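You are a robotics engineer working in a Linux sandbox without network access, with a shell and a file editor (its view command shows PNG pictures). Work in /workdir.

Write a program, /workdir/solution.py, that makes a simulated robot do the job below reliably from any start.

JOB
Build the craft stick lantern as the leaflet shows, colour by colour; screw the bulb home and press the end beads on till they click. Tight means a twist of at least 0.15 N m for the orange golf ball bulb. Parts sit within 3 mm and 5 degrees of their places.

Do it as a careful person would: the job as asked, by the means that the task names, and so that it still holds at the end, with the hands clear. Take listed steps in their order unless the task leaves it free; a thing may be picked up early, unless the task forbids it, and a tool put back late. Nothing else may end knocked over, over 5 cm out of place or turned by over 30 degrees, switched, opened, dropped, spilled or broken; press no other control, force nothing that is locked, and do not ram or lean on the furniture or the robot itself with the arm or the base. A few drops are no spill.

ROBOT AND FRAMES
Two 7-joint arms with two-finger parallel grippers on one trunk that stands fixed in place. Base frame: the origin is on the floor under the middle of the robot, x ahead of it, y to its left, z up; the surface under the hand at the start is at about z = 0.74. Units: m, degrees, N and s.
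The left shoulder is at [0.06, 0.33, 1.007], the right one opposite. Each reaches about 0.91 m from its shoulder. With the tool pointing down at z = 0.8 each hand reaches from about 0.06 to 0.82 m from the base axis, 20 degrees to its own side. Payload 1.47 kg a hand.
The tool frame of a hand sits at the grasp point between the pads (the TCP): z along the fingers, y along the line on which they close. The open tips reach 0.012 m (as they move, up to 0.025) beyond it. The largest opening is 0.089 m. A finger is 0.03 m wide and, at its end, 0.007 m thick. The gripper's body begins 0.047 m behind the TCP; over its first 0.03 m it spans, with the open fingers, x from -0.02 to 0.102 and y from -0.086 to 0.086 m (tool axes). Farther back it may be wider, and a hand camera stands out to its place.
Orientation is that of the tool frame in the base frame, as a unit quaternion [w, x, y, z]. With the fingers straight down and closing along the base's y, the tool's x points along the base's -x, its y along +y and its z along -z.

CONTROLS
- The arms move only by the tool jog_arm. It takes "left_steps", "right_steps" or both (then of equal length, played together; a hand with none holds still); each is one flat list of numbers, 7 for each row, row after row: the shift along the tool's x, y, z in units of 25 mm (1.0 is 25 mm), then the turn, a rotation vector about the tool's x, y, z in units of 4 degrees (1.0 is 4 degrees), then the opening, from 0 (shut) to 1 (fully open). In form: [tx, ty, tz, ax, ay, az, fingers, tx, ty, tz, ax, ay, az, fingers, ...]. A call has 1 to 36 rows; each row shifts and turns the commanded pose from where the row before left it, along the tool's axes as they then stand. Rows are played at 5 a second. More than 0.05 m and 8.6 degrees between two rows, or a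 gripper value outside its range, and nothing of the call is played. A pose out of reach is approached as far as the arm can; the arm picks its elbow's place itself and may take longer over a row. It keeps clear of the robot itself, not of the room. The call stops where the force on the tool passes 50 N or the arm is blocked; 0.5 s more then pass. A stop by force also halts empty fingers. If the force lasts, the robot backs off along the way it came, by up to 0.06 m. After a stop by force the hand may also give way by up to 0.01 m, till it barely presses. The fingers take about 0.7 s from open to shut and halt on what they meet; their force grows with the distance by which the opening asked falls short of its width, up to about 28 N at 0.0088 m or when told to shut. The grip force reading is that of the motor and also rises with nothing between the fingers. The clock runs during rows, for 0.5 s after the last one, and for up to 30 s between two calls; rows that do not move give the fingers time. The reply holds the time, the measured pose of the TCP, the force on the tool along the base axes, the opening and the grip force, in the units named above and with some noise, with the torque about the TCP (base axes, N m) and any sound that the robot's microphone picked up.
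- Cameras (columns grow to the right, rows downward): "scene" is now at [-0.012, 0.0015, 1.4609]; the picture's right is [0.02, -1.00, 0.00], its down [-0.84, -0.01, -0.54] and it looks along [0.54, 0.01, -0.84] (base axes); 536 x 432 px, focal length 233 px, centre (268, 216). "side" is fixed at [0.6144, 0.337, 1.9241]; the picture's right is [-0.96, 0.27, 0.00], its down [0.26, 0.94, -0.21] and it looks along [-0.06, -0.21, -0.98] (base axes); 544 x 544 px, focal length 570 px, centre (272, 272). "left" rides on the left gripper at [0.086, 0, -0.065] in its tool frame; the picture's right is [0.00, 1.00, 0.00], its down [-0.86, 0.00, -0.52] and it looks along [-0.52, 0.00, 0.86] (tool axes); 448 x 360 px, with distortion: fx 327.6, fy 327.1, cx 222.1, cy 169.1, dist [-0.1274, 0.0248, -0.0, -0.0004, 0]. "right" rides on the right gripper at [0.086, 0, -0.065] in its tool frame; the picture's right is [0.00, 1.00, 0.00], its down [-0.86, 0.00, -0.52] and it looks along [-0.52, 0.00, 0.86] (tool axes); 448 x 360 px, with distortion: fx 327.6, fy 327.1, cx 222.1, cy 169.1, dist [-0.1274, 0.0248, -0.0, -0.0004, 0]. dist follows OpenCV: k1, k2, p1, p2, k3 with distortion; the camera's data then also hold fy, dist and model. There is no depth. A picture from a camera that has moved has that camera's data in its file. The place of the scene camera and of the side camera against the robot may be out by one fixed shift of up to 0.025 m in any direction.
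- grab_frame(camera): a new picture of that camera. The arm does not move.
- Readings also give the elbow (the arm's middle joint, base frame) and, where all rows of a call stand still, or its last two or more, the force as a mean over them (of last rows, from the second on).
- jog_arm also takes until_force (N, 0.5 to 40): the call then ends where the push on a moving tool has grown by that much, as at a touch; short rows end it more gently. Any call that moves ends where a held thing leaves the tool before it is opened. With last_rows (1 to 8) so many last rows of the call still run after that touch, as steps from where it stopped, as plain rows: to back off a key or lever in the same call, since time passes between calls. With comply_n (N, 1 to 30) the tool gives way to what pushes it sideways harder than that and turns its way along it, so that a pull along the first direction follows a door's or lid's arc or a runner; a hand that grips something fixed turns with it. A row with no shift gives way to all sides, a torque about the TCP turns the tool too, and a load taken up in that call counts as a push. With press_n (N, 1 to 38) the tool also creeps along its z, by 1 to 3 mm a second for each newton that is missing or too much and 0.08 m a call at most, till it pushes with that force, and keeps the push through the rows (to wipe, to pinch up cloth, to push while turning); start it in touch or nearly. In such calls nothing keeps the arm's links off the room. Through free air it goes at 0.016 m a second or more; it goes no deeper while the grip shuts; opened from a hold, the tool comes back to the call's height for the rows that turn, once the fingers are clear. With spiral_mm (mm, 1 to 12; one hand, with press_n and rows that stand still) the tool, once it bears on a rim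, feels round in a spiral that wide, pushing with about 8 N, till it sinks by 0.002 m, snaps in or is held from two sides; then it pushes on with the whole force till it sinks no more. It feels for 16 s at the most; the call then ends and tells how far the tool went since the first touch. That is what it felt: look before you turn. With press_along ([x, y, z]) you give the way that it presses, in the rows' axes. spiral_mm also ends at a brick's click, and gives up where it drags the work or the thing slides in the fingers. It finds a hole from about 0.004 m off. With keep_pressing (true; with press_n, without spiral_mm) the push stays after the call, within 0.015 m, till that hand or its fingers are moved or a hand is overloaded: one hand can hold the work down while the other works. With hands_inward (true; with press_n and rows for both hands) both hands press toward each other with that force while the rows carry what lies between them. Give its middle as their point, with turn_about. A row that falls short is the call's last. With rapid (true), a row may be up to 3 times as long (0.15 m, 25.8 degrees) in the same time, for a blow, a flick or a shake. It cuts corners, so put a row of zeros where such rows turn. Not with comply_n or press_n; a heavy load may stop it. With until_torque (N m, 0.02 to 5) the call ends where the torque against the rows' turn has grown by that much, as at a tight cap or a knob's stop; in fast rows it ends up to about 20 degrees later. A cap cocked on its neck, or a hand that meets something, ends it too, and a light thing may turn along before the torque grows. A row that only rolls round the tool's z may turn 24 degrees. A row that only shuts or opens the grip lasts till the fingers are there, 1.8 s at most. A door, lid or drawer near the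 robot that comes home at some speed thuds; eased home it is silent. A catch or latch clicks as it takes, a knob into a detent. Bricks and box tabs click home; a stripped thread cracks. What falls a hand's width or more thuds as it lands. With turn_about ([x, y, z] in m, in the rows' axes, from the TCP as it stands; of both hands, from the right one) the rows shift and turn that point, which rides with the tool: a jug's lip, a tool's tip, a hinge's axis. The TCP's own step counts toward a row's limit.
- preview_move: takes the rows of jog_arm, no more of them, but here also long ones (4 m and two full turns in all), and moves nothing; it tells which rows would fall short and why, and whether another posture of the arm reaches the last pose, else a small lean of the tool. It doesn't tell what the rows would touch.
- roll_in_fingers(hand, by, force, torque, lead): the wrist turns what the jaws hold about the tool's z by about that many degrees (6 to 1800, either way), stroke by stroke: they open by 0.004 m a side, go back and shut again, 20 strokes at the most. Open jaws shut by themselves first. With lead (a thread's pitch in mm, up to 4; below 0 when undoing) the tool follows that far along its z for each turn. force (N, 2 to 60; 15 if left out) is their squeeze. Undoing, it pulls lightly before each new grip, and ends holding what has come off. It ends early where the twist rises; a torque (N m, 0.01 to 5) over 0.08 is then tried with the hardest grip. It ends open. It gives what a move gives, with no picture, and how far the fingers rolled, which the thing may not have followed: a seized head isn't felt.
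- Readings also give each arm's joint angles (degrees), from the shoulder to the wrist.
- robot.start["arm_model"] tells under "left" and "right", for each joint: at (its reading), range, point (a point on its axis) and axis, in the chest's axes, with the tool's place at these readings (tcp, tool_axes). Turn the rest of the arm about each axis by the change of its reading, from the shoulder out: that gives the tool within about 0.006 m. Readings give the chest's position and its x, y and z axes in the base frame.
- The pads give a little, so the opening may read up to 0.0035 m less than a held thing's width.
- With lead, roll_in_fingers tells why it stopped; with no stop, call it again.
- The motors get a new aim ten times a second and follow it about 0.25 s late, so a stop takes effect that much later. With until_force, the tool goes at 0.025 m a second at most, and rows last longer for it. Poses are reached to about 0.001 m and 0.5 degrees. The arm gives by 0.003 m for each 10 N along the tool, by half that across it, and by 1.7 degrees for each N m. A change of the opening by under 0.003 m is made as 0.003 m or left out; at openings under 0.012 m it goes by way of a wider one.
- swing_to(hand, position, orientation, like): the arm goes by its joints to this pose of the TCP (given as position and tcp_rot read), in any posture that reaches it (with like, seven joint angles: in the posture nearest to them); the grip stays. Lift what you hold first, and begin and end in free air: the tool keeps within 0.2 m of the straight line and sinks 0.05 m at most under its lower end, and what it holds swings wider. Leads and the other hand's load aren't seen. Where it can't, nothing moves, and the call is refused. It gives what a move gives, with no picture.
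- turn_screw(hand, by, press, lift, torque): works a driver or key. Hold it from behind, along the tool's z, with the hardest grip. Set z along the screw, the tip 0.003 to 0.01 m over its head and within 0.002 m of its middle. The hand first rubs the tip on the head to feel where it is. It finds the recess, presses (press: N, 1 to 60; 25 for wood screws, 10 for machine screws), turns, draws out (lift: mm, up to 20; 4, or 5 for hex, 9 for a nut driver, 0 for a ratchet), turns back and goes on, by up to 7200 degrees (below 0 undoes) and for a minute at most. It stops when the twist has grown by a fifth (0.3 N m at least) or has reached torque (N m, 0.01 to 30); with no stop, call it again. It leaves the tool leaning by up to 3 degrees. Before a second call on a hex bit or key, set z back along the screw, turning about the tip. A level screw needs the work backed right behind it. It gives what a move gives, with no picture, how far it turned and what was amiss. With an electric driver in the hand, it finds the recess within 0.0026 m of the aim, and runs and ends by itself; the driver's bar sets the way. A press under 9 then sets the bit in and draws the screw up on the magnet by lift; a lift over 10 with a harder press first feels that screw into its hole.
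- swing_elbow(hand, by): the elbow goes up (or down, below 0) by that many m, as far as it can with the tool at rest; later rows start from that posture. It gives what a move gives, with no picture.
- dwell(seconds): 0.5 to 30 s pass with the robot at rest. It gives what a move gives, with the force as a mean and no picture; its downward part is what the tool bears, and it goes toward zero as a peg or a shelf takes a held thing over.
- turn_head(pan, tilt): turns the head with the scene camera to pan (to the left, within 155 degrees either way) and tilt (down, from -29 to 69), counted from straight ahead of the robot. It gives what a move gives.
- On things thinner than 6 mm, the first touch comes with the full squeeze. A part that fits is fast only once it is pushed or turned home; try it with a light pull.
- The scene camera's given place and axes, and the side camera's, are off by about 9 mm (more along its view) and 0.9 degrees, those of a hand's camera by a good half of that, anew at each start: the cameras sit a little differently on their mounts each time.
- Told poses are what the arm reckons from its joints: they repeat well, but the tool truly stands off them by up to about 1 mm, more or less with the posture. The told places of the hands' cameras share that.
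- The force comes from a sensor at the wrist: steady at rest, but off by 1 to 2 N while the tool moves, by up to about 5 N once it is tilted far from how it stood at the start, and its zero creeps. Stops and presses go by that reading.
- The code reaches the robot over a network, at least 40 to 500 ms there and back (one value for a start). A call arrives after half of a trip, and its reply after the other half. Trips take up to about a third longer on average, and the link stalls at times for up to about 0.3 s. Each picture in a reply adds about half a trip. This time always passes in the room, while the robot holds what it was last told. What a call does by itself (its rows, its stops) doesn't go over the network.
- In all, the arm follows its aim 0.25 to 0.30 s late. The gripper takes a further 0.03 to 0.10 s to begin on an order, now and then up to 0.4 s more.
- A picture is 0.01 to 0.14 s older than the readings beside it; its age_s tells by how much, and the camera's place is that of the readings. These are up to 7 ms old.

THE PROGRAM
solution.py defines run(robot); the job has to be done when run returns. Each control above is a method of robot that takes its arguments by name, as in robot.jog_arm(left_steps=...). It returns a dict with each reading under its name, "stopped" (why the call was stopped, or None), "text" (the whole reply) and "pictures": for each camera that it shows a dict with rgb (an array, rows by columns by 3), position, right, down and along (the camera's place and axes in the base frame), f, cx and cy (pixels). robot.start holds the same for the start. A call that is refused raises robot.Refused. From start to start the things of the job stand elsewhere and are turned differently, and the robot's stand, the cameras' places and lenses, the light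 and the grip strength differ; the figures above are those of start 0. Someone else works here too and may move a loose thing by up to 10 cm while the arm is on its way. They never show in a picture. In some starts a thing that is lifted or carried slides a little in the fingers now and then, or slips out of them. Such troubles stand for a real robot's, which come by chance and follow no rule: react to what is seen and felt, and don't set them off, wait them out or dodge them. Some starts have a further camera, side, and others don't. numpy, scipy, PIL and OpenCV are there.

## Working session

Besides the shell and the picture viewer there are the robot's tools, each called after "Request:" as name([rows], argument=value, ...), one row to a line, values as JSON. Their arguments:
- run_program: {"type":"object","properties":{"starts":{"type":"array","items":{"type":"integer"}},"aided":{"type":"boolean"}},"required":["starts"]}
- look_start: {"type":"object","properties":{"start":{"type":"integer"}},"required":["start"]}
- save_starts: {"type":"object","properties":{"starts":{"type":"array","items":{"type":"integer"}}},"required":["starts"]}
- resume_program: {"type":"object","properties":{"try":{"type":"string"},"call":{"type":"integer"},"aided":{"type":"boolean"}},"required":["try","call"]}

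Start 0 reads:
time_s: 0.0
left_position: [0.3051, 0.6468, 1.037]
left_tcp_rot: [0.0, 0.0, 1.0, 0.0]
left_contact_force: [0.0, 0.0, 0.0]
left_wrist_torque: [0.0, 0.0, 0.0]
left_finger_gap: 0.0888
left_grip_force: 0.2
left_joint angles: [-19.4, -17.6, -28.6, 121.0, -8.6, 74.6, 135.4]
left_elbow: [0.0099, 0.339, 1.2998]
right_position: [0.4773, -0.1305, 0.995]
right_tcp_rot: [0.0, 0.0, 1.0, 0.0]
right_contact_force: [0.0, 0.0, 0.0]
right_wrist_torque: [0.0, 0.0, 0.0]
right_finger_gap: 0.0888
right_grip_force: 0.1
right_joint angles: [20.4, -2.3, 5.1, 114.9, 0.2, 67.4, -154.6]
right_elbow: [0.0961, -0.312, 1.3021]
chest position: [-0.0001, 0.0002, 1.0072]
chest axes: [[1.0, 0.0004, 0.0], [-0.0004, 1.0, 0.0], [0.0, 0.0, 1.0]]
head pan, tilt: [0.9, 57.4]
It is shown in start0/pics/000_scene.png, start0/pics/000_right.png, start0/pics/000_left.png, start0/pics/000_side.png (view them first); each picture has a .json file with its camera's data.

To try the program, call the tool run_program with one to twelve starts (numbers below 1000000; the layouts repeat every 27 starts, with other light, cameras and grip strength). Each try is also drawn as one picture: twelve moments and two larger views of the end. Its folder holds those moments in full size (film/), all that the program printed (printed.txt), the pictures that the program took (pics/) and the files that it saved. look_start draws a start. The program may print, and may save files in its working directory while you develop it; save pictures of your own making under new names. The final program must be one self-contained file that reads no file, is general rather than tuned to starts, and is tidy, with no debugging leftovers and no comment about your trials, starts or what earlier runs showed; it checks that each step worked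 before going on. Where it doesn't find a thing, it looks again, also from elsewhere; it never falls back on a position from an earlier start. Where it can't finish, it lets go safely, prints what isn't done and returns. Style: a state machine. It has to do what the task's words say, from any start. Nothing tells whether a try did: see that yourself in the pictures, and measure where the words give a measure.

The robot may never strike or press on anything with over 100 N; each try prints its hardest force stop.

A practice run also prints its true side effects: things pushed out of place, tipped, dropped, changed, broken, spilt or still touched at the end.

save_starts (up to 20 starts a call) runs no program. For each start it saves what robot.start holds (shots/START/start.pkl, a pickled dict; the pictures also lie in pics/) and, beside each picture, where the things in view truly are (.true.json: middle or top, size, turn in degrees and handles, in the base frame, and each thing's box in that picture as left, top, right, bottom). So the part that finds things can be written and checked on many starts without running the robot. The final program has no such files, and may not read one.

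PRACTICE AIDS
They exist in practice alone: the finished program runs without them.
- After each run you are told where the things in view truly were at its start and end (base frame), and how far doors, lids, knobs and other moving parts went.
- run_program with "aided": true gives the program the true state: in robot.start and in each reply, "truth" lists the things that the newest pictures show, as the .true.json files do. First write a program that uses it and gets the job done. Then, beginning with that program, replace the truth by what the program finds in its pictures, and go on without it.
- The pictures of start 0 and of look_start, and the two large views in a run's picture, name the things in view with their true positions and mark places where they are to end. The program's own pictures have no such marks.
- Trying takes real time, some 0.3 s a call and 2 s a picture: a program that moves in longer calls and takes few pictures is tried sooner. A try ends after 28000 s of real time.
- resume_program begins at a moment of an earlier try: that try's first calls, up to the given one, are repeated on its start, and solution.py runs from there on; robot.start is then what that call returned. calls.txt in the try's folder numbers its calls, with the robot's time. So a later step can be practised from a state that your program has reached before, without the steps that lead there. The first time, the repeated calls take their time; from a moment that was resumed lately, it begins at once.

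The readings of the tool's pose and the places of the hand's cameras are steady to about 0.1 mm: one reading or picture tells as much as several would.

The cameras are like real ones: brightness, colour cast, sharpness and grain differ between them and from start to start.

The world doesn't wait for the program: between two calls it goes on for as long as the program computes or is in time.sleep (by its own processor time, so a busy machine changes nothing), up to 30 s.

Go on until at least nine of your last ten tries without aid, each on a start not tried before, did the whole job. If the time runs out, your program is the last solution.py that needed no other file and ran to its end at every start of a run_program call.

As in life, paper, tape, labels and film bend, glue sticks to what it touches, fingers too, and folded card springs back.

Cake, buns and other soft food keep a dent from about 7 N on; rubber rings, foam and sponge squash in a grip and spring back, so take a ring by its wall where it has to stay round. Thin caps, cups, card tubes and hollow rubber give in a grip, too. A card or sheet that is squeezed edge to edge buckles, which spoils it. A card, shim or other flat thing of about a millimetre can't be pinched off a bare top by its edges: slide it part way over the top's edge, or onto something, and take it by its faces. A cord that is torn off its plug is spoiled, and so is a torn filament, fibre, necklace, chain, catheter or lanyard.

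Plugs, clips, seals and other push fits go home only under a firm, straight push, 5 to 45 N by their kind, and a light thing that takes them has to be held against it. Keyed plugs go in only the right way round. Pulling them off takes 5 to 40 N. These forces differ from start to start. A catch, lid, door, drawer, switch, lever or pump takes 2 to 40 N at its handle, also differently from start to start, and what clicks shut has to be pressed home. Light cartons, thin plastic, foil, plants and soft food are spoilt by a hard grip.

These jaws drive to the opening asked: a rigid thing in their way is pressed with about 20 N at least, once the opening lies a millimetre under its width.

```bash
cd /workdir; ls -laR . | head -50; cat start0/pics/*.json; nproc; free -g; python3 -V
```

```text
.:
total 16
drwxr-xr-x  4 agent agent 4096 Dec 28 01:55 .
drwxr-xr-x 22 root  root  4096 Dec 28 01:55 ..
drwxr-xr-x  2 agent agent 4096 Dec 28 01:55 pics
drwxr-xr-x  3 agent agent 4096 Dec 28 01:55 start0

./pics:
total 8
drwxr-xr-x 2 agent agent 4096 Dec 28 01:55 .
drwxr-xr-x 4 agent agent 4096 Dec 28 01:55 ..

./start0:
total 12
drwxr-xr-x 3 agent agent 4096 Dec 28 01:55 .
drwxr-xr-x 4 agent agent 4096 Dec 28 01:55 ..
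drwxr-xr-x 2 agent agent 4096 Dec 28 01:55 pics

./start0/pics:
total 1180
drwxr-xr-x 2 agent agent   4096 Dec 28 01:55 .
drwxr-xr-x 3 agent agent   4096 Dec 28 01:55 ..
-rw-r--r-- 1 agent agent    271 Jan  1  1970 000_left.json
-rw-r--r-- 1 agent agent 218063 Jan  1  1970 000_left.png
-rw-r--r-- 1 agent agent    270 Jan  1  1970 000_right.json
-rw-r--r-- 1 agent agent 234971 Jan  1  1970 000_right.png
-rw-r--r-- 1 agent agent    195 Jan  1  1970 000_scene.json
-rw-r--r-- 1 agent agent 294970 Jan  1  1970 000_scene.png
-rw-r--r-- 1 agent agent    196 Jan  1  1970 000_side.json
-rw-r--r-- 1 agent agent 422949 Jan  1  1970 000_side.png
{"position": [0.2189, 0.6476, 1.1016], "right": [-0.0015, 1.0, 0.002], "down": [0.8558, 0.0002, 0.5174], "along": [0.5174, 0.0025, -0.8558], "f": 327.6, "cx": 222.1, "cy": 169.1, "fy": 327.1, "dist": [-0.1274, 0.0248, -0.0, -0.0004, 0], "model": "radial", "age_s": 0.032}{"position": [0.3903, -0.1313, 1.0602], "right": [-0.0005, 1.0, 0.0009], "down": [0.8562, -0.0, 0.5165], "along": [0.5165, 0.001, -0.8562], "f": 327.6, "cx": 222.1, "cy": 169.1, "fy": 327.1, "dist": [-0.1274, 0.0248, -0.0, -0.0004, 0], "model": "radial", "age_s": 0.022}{"position": [-0.012, 0.0015, 1.4609], "right": [0.0167, -0.9999, 0.0], "down": [-0.842, -0.014, -0.5392], "along": [0.5391, 0.009, -0.8422], "f": 233.1, "cx": 268.0, "cy": 216.0, "age_s": 0.017}{"position": [0.6144, 0.337, 1.9241], "right": [-0.9633, 0.2685, 0.0], "down": [0.2623, 0.941, -0.2138], "along": [-0.0574, -0.2059, -0.9769], "f": 570.4, "cx": 272.0, "cy": 272.0, "age_s": 0.064}2
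               total        used        free      shared  buff/cache   available
Mem:               3           0           3           0           0           3
Swap:              0           0           0
Python 3.13.15
```

View /workdir/start0/pics/000_scene.png

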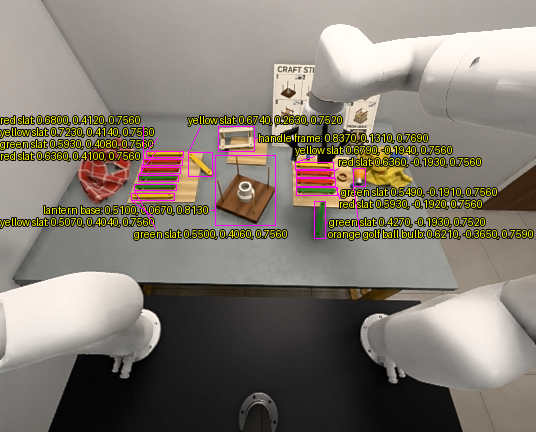

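View /workdir/start0/pics/000_right.png

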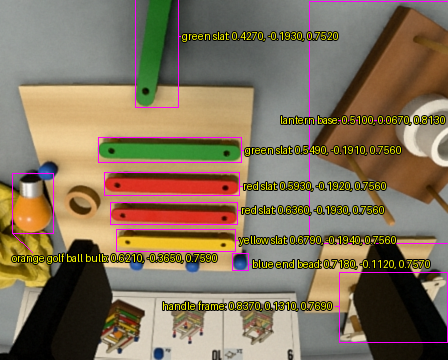

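View /workdir/start0/pics/000_left.png

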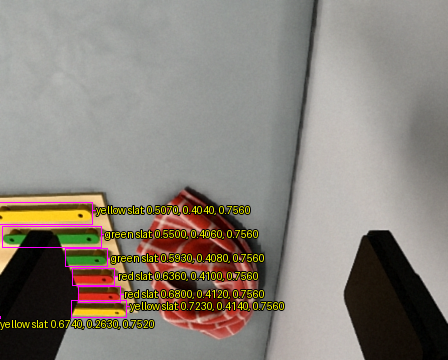

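View /workdir/start0/pics/000_side.png

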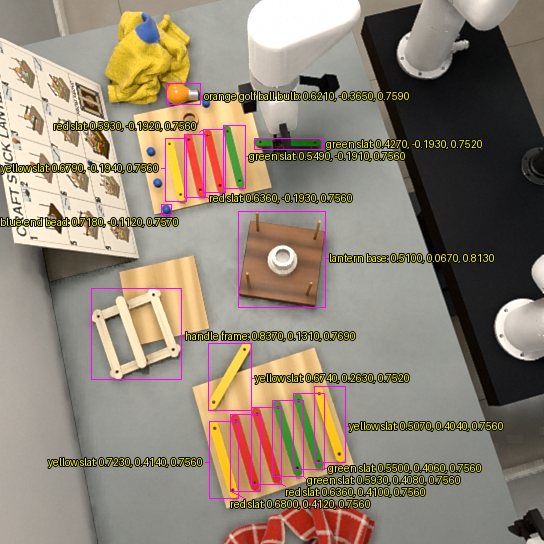

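Request:
save_starts(starts=[0,1,2,3,4,5,6,7,8,9,10,11,12,13])

```text
shots/0: start.pkl, pics/000_scene.true.json, pics/000_right.true.json, pics/000_left.true.json, pics/000_side.true.json
shots/1: start.pkl, pics/000_scene.true.json, pics/000_right.true.json, pics/000_left.true.json, pics/000_side.true.json
shots/2: start.pkl, pics/000_scene.true.json, pics/000_right.true.json, pics/000_left.true.json, pics/000_side.true.json
shots/3: start.pkl, pics/000_scene.true.json, pics/000_right.true.json, pics/000_left.true.json, pics/000_side.true.json
shots/4: start.pkl, pics/000_scene.true.json, pics/000_right.true.json, pics/000_left.true.json, pics/000_side.true.json
shots/5: start.pkl, pics/000_scene.true.json, pics/000_right.true.json, pics/000_left.true.json, pics/000_side.true.json
shots/6: start.pkl, pics/000_scene.true.json, pics/000_right.true.json, pics/000_left.true.json, pics/000_side.true.json
shots/7: start.pkl, pics/000_scene.true.json, pics/000_right.true.json, pics/000_left.true.json, pics/000_side.true.json
shots/8: start.pkl, pics/000_scene.true.json, pics/000_right.true.json, pics/000_left.true.json, pics/000_side.true.json
shots/9: start.pkl, pics/000_scene.true.json, pics/000_right.true.json, pics/000_left.true.json, pics/000_side.true.json
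shots/10: start.pkl, pics/000_scene.true.json, pics/000_right.true.json, pics/000_left.true.json, pics/000_side.true.json
shots/11: start.pkl, pics/000_scene.true.json, pics/000_right.true.json, pics/000_left.true.json, pics/000_side.true.json
shots/12: start.pkl, pics/000_scene.true.json, pics/000_right.true.json, pics/000_left.true.json, pics/000_side.true.json
shots/13: start.pkl, pics/000_scene.true.json, pics/000_right.true.json, pics/000_left.true.json, pics/000_side.true.json
```

Request:
look_start(start=1)

```text
time_s: 0.0
left_position: [0.3668, 0.1372, 1.0899]
left_tcp_rot: [0.0, -0.001, 1.0, 0.0]
left_contact_force: [0.0, 0.0, 0.0]
left_wrist_torque: [0.0, 0.0, 0.0]
left_finger_gap: 0.0889
left_grip_force: 0.0
left_joint angles: [61.2, -24.6, -22.6, 118.6, -9.3, 84.4, -138.6]
left_elbow: [0.04, 0.4079, 1.294]
right_position: [0.4575, -0.6598, 1.0148]
right_tcp_rot: [0.001, 0.0, 1.0, 0.0]
right_contact_force: [0.0, 0.0, 0.0]
right_wrist_torque: [0.0, 0.0, 0.0]
right_finger_gap: 0.0889
right_grip_force: 0.1
right_joint angles: [-36.8, 7.5, -3.1, 100.1, 0.5, 72.4, 139.9]
right_elbow: [0.1311, -0.3862, 1.291]
chest position: [0.0, -0.0001, 1.007]
chest axes: [[1.0, 0.0004, 0.0], [-0.0004, 1.0, 0.0], [0.0, 0.0, 1.0]]
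head pan, tilt: [5.5, 51.9]
pictures: runs/002_start1/pics/000_scene.png, runs/002_start1/pics/000_right.png, runs/002_start1/pics/000_left.png, runs/002_start1/pics/000_side.png
```

```bash
cd /workdir; ls -R shots/0 runs; python3 -c "
import pickle,json
d=pickle.load(open('shots/0/start.pkl','rb'))
for k,v in d.items():
    if k=='pictures':
        for c,p in v.items(): print(c,{a:(b.shape if a=='rgb' else b) for a,b in p.items()})
    else: print(k,repr(v))
"; cat shots/0/pics/000_side.true.json
```

```text
runs:
002_start1

runs/002_start1:
pics

runs/002_start1/pics:
000_left.json
000_left.png
000_right.json
000_right.png
000_scene.json
000_scene.png
000_side.json
000_side.png

shots/0:
pics
start.pkl

shots/0/pics:
000_left.json
000_left.png
000_left.true.json
000_right.json
000_right.png
000_right.true.json
000_scene.json
000_scene.png
000_scene.true.json
000_side.json
000_side.png
000_side.true.json
stopped None
text 'time_s: 0.0\nleft_position: [0.3051, 0.6468, 1.037]\nleft_tcp_rot: [0.0, 0.0, 1.0, 0.0]\nleft_contact_force: [0.0, 0.0, 0.0]\nleft_wrist_torque: [0.0, 0.0, 0.0]\nleft_finger_gap: 0.0888\nleft_grip_force: 0.2\nleft_joint angles: [-19.4, -17.6, -28.6, 121.0, -8.6, 74.6, 135.4]\nleft_elbow: [0.0099, 0.339, 1.2998]\nright_position: [0.4773, -0.1305, 0.995]\nright_tcp_rot: [0.0, 0.0, 1.0, 0.0]\nright_contact_force: [0.0, 0.0, 0.0]\nright_wrist_torque: [0.0, 0.0, 0.0]\nright_finger_gap: 0.0888\nright_grip_force: 0.1\nright_joint angles: [20.4, -2.3, 5.1, 114.9, 0.2, 67.4, -154.6]\nright_elbow: [0.0961, -0.312, 1.3021]\nchest position: [-0.0001, 0.0002, 1.0072]\nchest axes: [[1.0, 0.0004, 0.0], [-0.0004, 1.0, 0.0], [0.0, 0.0, 1.0]]\nhead pan, tilt: [0.9, 57.4]'
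time_s 0.0
left_position [0.3051, 0.6468, 1.037]
left_tcp_rot [0.0, 0.0, 1.0, 0.0]
left_contact_force [0.0, 0.0, 0.0]
left_wrist_torque [0.0, 0.0, 0.0]
left_finger_gap 0.0888
left_grip_force 0.2
left_joint angles [-19.4, -17.6, -28.6, 121.0, -8.6, 74.6, 135.4]
left_elbow [0.0099, 0.339, 1.2998]
right_position [0.4773, -0.1305, 0.995]
right_tcp_rot [0.0, 0.0, 1.0, 0.0]
right_contact_force [0.0, 0.0, 0.0]
right_wrist_torque [0.0, 0.0, 0.0]
right_finger_gap 0.0888
right_grip_force 0.1
right_joint angles [20.4, -2.3, 5.1, 114.9, 0.2, 67.4, -154.6]
right_elbow [0.0961, -0.312, 1.3021]
chest position [-0.0001, 0.0002, 1.0072]
chest axes [[1.0, 0.0004, 0.0], [-0.0004, 1.0, 0.0], [0.0, 0.0, 1.0]]
head pan, tilt [0.9, 57.4]
scene {'position': array([-0.012 ,  0.0015,  1.4609]), 'right': array([ 0.0167, -0.9999,  0.    ]), 'down': array([-0.842 , -0.014 , -0.5392]), 'along': array([ 0.5391,  0.009 , -0.8422]), 'f': 233.1, 'cx': 268.0, 'cy': 216.0, 'age_s': 0.017, 'rgb': (432, 536, 3)}
right {'position': array([ 0.3903, -0.1313,  1.0602]), 'right': array([-5.e-04,  1.e+00,  9.e-04]), 'down': array([ 0.8562, -0.    ,  0.5165]), 'along': array([ 0.5165,  0.001 , -0.8562]), 'f': 327.6, 'cx': 222.1, 'cy': 169.1, 'fy': 327.1, 'dist': array([-0.1274,  0.0248, -0.    , -0.0004,  0.    ]), 'model': 'radial', 'age_s': 0.022, 'rgb': (360, 448, 3)}
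left {'position': array([0.2189, 0.6476, 1.1016]), 'right': array([-0.0015,  1.    ,  0.002 ]), 'down': array([8.558e-01, 2.000e-04, 5.174e-01]), 'along': array([ 0.5174,  0.0025, -0.8558]), 'f': 327.6, 'cx': 222.1, 'cy': 169.1, 'fy': 327.1, 'dist': array([-0.1274,  0.0248, -0.    , -0.0004,  0.    ]), 'model': 'radial', 'age_s': 0.032, 'rgb': (360, 448, 3)}
side {'position': array([0.6144, 0.337 , 1.9241]), 'right': array([-0.9633,  0.2685,  0.    ]), 'down': array([ 0.2623,  0.941 , -0.2138]), 'along': array([-0.0574, -0.2059, -0.9769]), 'f': 570.4, 'cx': 272.0, 'cy': 272.0, 'age_s': 0.064, 'rgb': (544, 544, 3)}
arm_model {'left': {'at': [-19.44, -17.57, -28.56, 121.03, -8.62, 74.63, 135.42], 'range': [[-175.0, 175.0], [-116.0, 118.0], [-175.0, 175.0], [-3.0, 181.0], [-175.0, 175.0], [-95.0, 178.0], [-175.0, 175.0]], 'point': [[0.06, 0.33, 0.0], [0.06, 0.33, 0.0], [-0.0234, 0.3006, 0.2793], [0.0097, 0.3389, 0.2933], [0.2513, 0.5932, 0.2766], [0.2513, 0.5932, 0.2766], [0.3055, 0.6466, 0.1797]], 'axis': [[0.0, 0.0, -1.0], [-0.3328, 0.943, 0.0], [0.2846, 0.1004, -0.9534], [-0.7221, 0.6765, -0.1443], [-0.687, -0.6769, 0.2643], [-0.7018, 0.7123, 0.0002], [-0.0004, -0.0007, 1.0]], 'slides': [False, False, False, False, False, False, False], 'tcp': [0.3055, 0.6467, 0.0299], 'tool_axes': [[-1.0, 0.0001, -0.0004], [0.0001, 1.0, 0.0007], [0.0004, 0.0007, -1.0]]}, 'right': {'at': [20.35, -2.32, 5.08, 114.94, 0.22, 67.4, -154.59], 'range': [[-175.0, 175.0], [-116.0, 118.0], [-175.0, 175.0], [-3.0, 181.0], [-175.0, 175.0], [-95.0, 178.0], [-175.0, 175.0]], 'point': [[0.06, -0.33, 0.0], [0.06, -0.33, 0.0], [0.0489, -0.3341, 0.2928], [0.0962, -0.3116, 0.2949], [0.4088, -0.1632, 0.2346], [0.4088, -0.1632, 0.2346], [0.4774, -0.1307, 0.1376]], 'axis': [[0.0, 0.0, 1.0], [-0.3478, 0.9376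, 0.0], [-0.038, -0.0141, 0.9992], [-0.4295, 0.9031, -0.0036], [0.8341, 0.3951, -0.3848], [-0.4281, 0.9037, 0.0], [-0.0004, -0.0003, -1.0]], 'slides': [False, False, False, False, False, False, False], 'tcp': [0.4773, -0.1307, -0.0122], 'tool_axes': [[-1.0, 0.001, 0.0004], [0.001, 1.0, -0.0003], [-0.0004, -0.0003, -1.0]]}}
{"time_s": 0.0, "things": [{"name": "lantern base", "centre": [0.51, 0.067, 0.813], "size": [0.16, 0.16, 0.145], "yaw": -24.0, "tilt": 0, "foot_top_z": [0.74, 0.885], "box": [238, 211, 325, 307]}, {"name": "green slat", "centre": [0.593, 0.408, 0.756], "size": [0.148, 0.018, 0.015], "yaw": -87.0, "tilt": 0, "foot_top_z": [0.748, 0.763], "box": [272, 400, 303, 476]}, {"name": "green slat", "centre": [0.427, -0.193, 0.752], "size": [0.148, 0.018, 0.015], "yaw": 166.0, "tilt": 4, "foot_top_z": [0.74, 0.764], "box": [254, 138, 322, 149]}, {"name": "yellow slat", "centre": [0.507, 0.404, 0.756], "size": [0.148, 0.018, 0.015], "yaw": -87.0, "tilt": 0, "foot_top_z": [0.748, 0.763], "box": [314, 386, 345, 462]}, {"name": "yellow slat", "centre": [0.723, 0.414, 0.756], "size": [0.148, 0.018, 0.015], "yaw": -87.0, "tilt": 0, "foot_top_z": [0.748, 0.763], "box": [209, 421, 238, 498]}, {"name": "red slat", "centre": [0.636, -0.193, 0.756], "size": [0.148, 0.018, 0.015], "yaw": -91.0, "tilt": 0, "foot_top_z": [0.748, 0.763], "box": [184, 134, 205, 197]}, {"name": "red slat", "centre": [0.636, 0.41, 0.756], "size": [0.148, 0.018, 0.015], "yaw": -87.0, "tilt": 0, "foot_top_z": [0.748, 0.763], "box": [251, 407, 281, 484]}, {"name": "green slat", "centre": [0.549, -0.191, 0.756], "size": [0.148, 0.018, 0.015], "yaw": -91.0, "tilt": 0, "foot_top_z": [0.748, 0.763], "box": [223, 125, 245, 188]}, {"name": "green slat", "centre": [0.55, 0.406, 0.756], "size": [0.148, 0.018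, 0.015], "yaw": -87.0, "tilt": 0, "foot_top_z": [0.748, 0.763], "box": [293, 393, 324, 469]}, {"name": "yellow slat", "centre": [0.674, 0.263, 0.752], "size": [0.148, 0.018, 0.015], "yaw": -135.0, "tilt": 4, "foot_top_z": [0.74, 0.765], "box": [208, 343, 251, 410]}, {"name": "yellow slat", "centre": [0.679, -0.194, 0.756], "size": [0.148, 0.018, 0.015], "yaw": -91.0, "tilt": 0, "foot_top_z": [0.748, 0.763], "box": [165, 138, 186, 201]}, {"name": "red slat", "centre": [0.68, 0.412, 0.756], "size": [0.148, 0.018, 0.015], "yaw": -87.0, "tilt": 0, "foot_top_z": [0.748, 0.763], "box": [230, 414, 260, 491]}, {"name": "red slat", "centre": [0.593, -0.192, 0.756], "size": [0.148, 0.018, 0.015], "yaw": -91.0, "tilt": 0, "foot_top_z": [0.748, 0.763], "box": [203, 129, 225, 192]}, {"name": "handle frame", "centre": [0.837, 0.131, 0.769], "size": [0.148, 0.15, 0.05], "yaw": 6.0, "tilt": 3, "foot_top_z": [0.739, 0.799], "box": [91, 288, 181, 379]}, {"name": "orange golf ball bulb", "centre": [0.621, -0.365, 0.759], "size": [0.045, 0.045, 0.074], "yaw": -98.0, "tilt": 78, "foot_top_z": [0.726, 0.792], "box": [166, 83, 200, 104]}, {"name": "blue end bead", "centre": [0.718, -0.112, 0.757], "size": [0.019, 0.019, 0.018], "yaw": -110.0, "tilt": 0, "foot_top_z": [0.748, 0.766], "box": [161, 204, 171, 214]}]}
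```

Request:
save_starts(starts=[14,15,16,17,18,19,20,21,22,23,24,25,26])

```text
shots/14: start.pkl, pics/000_scene.true.json, pics/000_right.true.json, pics/000_left.true.json, pics/000_side.true.json
shots/15: start.pkl, pics/000_scene.true.json, pics/000_right.true.json, pics/000_left.true.json, pics/000_side.true.json
shots/16: start.pkl, pics/000_scene.true.json, pics/000_right.true.json, pics/000_left.true.json, pics/000_side.true.json
shots/17: start.pkl, pics/000_scene.true.json, pics/000_right.true.json, pics/000_left.true.json, pics/000_side.true.json
shots/18: start.pkl, pics/000_scene.true.json, pics/000_right.true.json, pics/000_left.true.json, pics/000_side.true.json
shots/19: start.pkl, pics/000_scene.true.json, pics/000_right.true.json, pics/000_left.true.json, pics/000_side.true.json
shots/20: start.pkl, pics/000_scene.true.json, pics/000_right.true.json, pics/000_left.true.json, pics/000_side.true.json
shots/21: start.pkl, pics/000_scene.true.json, pics/000_right.true.json, pics/000_left.true.json, pics/000_side.true.json
shots/22: start.pkl, pics/000_scene.true.json, pics/000_right.true.json, pics/000_left.true.json, pics/000_side.true.json
shots/23: start.pkl, pics/000_scene.true.json, pics/000_right.true.json, pics/000_left.true.json, pics/000_side.true.json
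shots/24: start.pkl, pics/000_scene.true.json, pics/000_right.true.json, pics/000_left.true.json, pics/000_side.true.json
shots/25: start.pkl, pics/000_scene.true.json, pics/000_right.true.json, pics/000_left.true.json, pics/000_side.true.json
shots/26: start.pkl, pics/000_scene.true.json, pics/000_right.true.json, pics/000_left.true.json, pics/000_side.true.json
```

View /workdir/runs/002_start1/pics/000_scene.png

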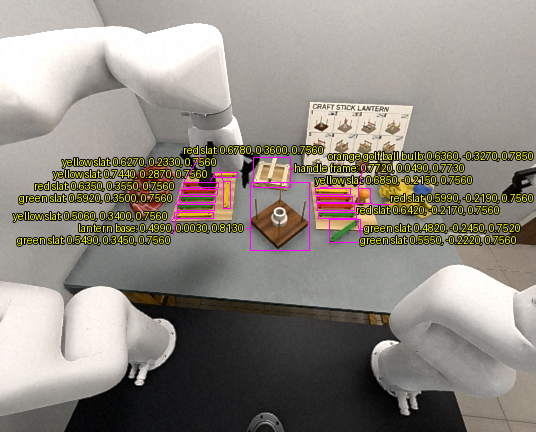

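```bash
cd /workdir; mkdir -p dev; cat > dev/sheet.py <<'E'
import pickle,json,numpy as np,cv2,glob
from PIL import Image
ims=[];sides=[]
for s in range(27):
    d=pickle.load(open(f'shots/{s}/start.pkl','rb'))
    p=d['pictures']
    im=p['scene']['rgb'][40:320,60:480].copy()
    cv2.putText(im,str(s),(5,20),0,0.7,(255,0,255),2)
    ims.append(im)
    print(s,list(p),d['left_position'],d['right_position'],d['head pan, tilt'],d['chest position'],p['scene']['f'],p['scene']['position'],p['right']['f'],p['left']['f'], p['right']['rgb'].shape)
for k in range(3):
    g=np.vstack([np.hstack(ims[k*9+r*3:k*9+r*3+3]) for r in range(3)])
    Image.fromarray(g).resize((g.shape[1]*3//2,g.shape[0]*3//2),Image.LANCZOS).save(f'dev/sheet{k}.png')
E
python3 dev/sheet.py
```

```text
0 ['scene', 'right', 'left', 'side'] [0.3051, 0.6468, 1.037] [0.4773, -0.1305, 0.995] [0.9, 57.4] [-0.0001, 0.0002, 1.0072] 233.1 [-0.012   0.0015  1.4609] 327.6 327.6 (360, 448, 3)
1 ['scene', 'right', 'left', 'side'] [0.3668, 0.1372, 1.0899] [0.4575, -0.6598, 1.0148] [5.5, 51.9] [0.0, -0.0001, 1.007] 225.5 [-0.0039  0.0094  1.4699] 327.6 327.6 (360, 448, 3)
2 ['scene', 'right', 'left', 'side'] [0.4459, 0.1235, 1.0265] [0.33, -0.6258, 1.0964] [-10.9, 52.6] [-0.0, 0.0001, 1.0071] 258.2 [-0.0063 -0.0185  1.4688] 327.6 327.6 (360, 448, 3)
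3 ['scene', 'right', 'left', 'side'] [0.4805, 0.2216, 1.0059] [0.4161, -0.2029, 1.0583] [-2.7, 53.9] [-0.0, -0.0002, 1.0072] 264.7 [-0.0067 -0.0045  1.4664] 327.6 327.6 (360, 448, 3)
4 ['scene', 'right', 'left', 'side'] [0.4167, 0.2016, 1.0883] [0.3781, -0.5742, 1.0805] [3.9, 53.6] [0.0, -0.0001, 1.007] 216.3 [-0.0063  0.0066  1.4669] 327.6 327.6 (360, 448, 3)
5 ['scene', 'right', 'left', 'side'] [0.3976, 0.2364, 1.0573] [0.466, -0.649, 1.0052] [0.5, 51.8] [0.0001, -0.0, 1.007] 210.1 [-3.40e-03  8.00e-04  1.47e+00] 327.6 327.6 (360, 448, 3)
6 ['scene', 'right', 'left', 'side'] [0.4257, 0.1808, 1.0077] [0.4584, -0.6584, 1.0033] [4.5, 52.2] [0.0001, -0.0001, 1.0071] 220.8 [-0.0042  0.0077  1.4693] 327.6 327.6 (360, 448, 3)
7 ['scene', 'right', 'left', 'side'] [0.4418, 0.1379, 1.0283] [0.4073, -0.2196, 1.0982] [-4.1, 54.0] [0.0001, -0.0, 1.0069] 274.6 [-0.0069 -0.0068  1.4663] 327.6 327.6 (360, 448, 3)
8 ['scene', 'right', 'left', 'side'] [0.4385, 0.148, 1.0088] [0.4172, -0.2014, 1.0597] [-10.1, 49.4] [-0.0001, 0.0001, 1.0072] 229.8 [-0.0015 -0.0179  1.4742] 327.6 327.6 (360, 448, 3)
9 ['scene', 'right', 'left', 'side'] [0.4076, 0.2207, 1.1012] [0.3879, -0.5601, 1.0858] [3.7, 49.2] [-0.0002, 0.0001, 1.007] 232.5 [2.0000e-04 6.6000e-03 1.4746e+00] 327.6 327.6 (360, 448, 3)
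10 ['scene', 'right', 'left', 'side'] [0.4287, 0.1764, 1.0716] [0.4585, -0.6581, 1.0738] [2.7, 48.5] [-0.0001, 0.0, 1.0069] 262.2 [1.3000e-03 5.0000e-03 1.4759e+00] 327.6 327.6 (360, 448, 3)
11 ['scene', 'right', 'left', 'side'] [0.4255, 0.1819, 1.0738] [0.4612, -0.2415, 0.9994] [-2.2, 43.5] [-0.0, 0.0001, 1.007] 263.8 [ 0.0078 -0.0042  1.4852] 327.6 327.6 (360, 448, 3)
12 ['scene', 'right', 'left', 'side'] [0.3819, 0.0852, 1.0757] [0.3818, -0.2617, 1.1004] [-0.6, 52.4] [-0.0002, -0.0, 1.007] 275.9 [-4.2000e-03 -1.1000e-03  1.4691e+00] 327.6 327.6 (360, 448, 3)
13 ['scene', 'right', 'left', 'side'] [0.4056, 0.3475, 1.0611] [0.4048, -0.5342, 1.1] [8.4, 51.8] [0.0001, -0.0001, 1.0071] 226.6 [-0.0043  0.0144  1.4701] 327.6 327.6 (360, 448, 3)
14 ['scene', 'right', 'left', 'side'] [0.2883, 0.6588, 1.0418] [0.4052, -0.5336, 1.0889] [4.1, 60.3] [-0.0001, -0.0001, 1.007] 199.8 [-0.0171  0.0061  1.4564] 327.6 327.6 (360, 448, 3)
15 ['scene', 'right', 'left', 'side'] [0.4414, 0.1386, 1.0465] [0.3335, -0.6232, 1.1005] [-13.5, 55.0] [-0.0002, -0.0002, 1.007] 244.2 [-0.0108 -0.0219  1.4647] 327.6 327.6 (360, 448, 3)
16 ['scene', 'right', 'left', 'side'] [0.4038, 0.2255, 1.1003] [0.4714, -0.642, 1.0345] [2.7, 53.2] [0.0001, 0.0, 1.0069] 246.8 [-0.0055  0.0046  1.4677] 327.6 327.6 (360, 448, 3)
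17 ['scene', 'right', 'left', 'side'] [0.4283, 0.3455, 1.008] [0.4556, -0.0813, 1.0152] [6.8, 53.1] [0.0001, 0.0002, 1.007] 244.3 [-0.006   0.0115  1.4677] 327.6 327.6 (360, 448, 3)
18 ['scene', 'right', 'left', 'side'] [0.4398, 0.1431, 1.03] [0.4017, -0.2318, 1.0336] [1.4, 43.0] [-0.0002, 0.0002, 1.007] 256.6 [0.0085 0.0027 1.4861] 327.6 327.6 (360, 448, 3)
19 ['scene', 'right', 'left', 'side'] [0.2576, 0.5473, 1.0435] [0.4653, -0.6494, 1.0061] [7.1, 54.2] [-0.0, 0.0, 1.0072] 232.4 [-0.0077  0.0118  1.466 ] 327.6 327.6 (360, 448, 3)
20 ['scene', 'right', 'left', 'side'] [0.3853, 0.2561, 1.0997] [0.452, -0.1009, 1.0152] [9.3, 50.6] [-0.0, 0.0002, 1.0071] 232.1 [-0.0029  0.0162  1.472 ] 327.6 327.6 (360, 448, 3)
21 ['scene', 'right', 'left', 'side'] [0.4259, 0.1805, 1.05] [0.4858, -0.2267, 0.9979] [-1.4, 44.7] [-0.0001, 0.0001, 1.007] 248.6 [ 0.0063 -0.0026  1.4829] 327.6 327.6 (360, 448, 3)
22 ['scene', 'right', 'left', 'side'] [0.4546, 0.2438, 1.0178] [0.4249, -0.1839, 1.0592] [-1.3, 51.8] [-0.0001, 0.0001, 1.007] 209.6 [-0.0034 -0.0022  1.4701] 327.6 327.6 (360, 448, 3)
23 ['scene', 'right', 'left', 'side'] [0.4478, 0.118, 1.0426] [0.599, -0.2544, 0.9954] [-3.5, 51.4] [0.0001, 0.0, 1.0071] 214.8 [-0.0028 -0.0061  1.4708] 327.6 327.6 (360, 448, 3)
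24 ['scene', 'right', 'left', 'side'] [0.4337, 0.1601, 1.0367] [0.4243, -0.185, 1.0818] [-2.6, 49.3] [-0.0001, -0.0001, 1.0071] 215.6 [ 2.0000e-04 -4.6000e-03  1.4743e+00] 327.6 327.6 (360, 448, 3)
25 ['scene', 'right', 'left', 'side'] [0.4421, 0.1368, 1.0376] [0.4485, -0.2428, 1.0732] [-2.2, 53.4] [-0.0001, 0.0001, 1.007] 243.1 [-0.0058 -0.0037  1.4673] 327.6 327.6 (360, 448, 3)
26 ['scene', 'right', 'left', 'side'] [0.4904, 0.2113, 0.9929] [0.458, -0.6593, 1.0135] [-2.4, 58.4] [0.0, 0.0, 1.007] 270.6 [-0.0138 -0.0036  1.4593] 327.6 327.6 (360, 448, 3)
```

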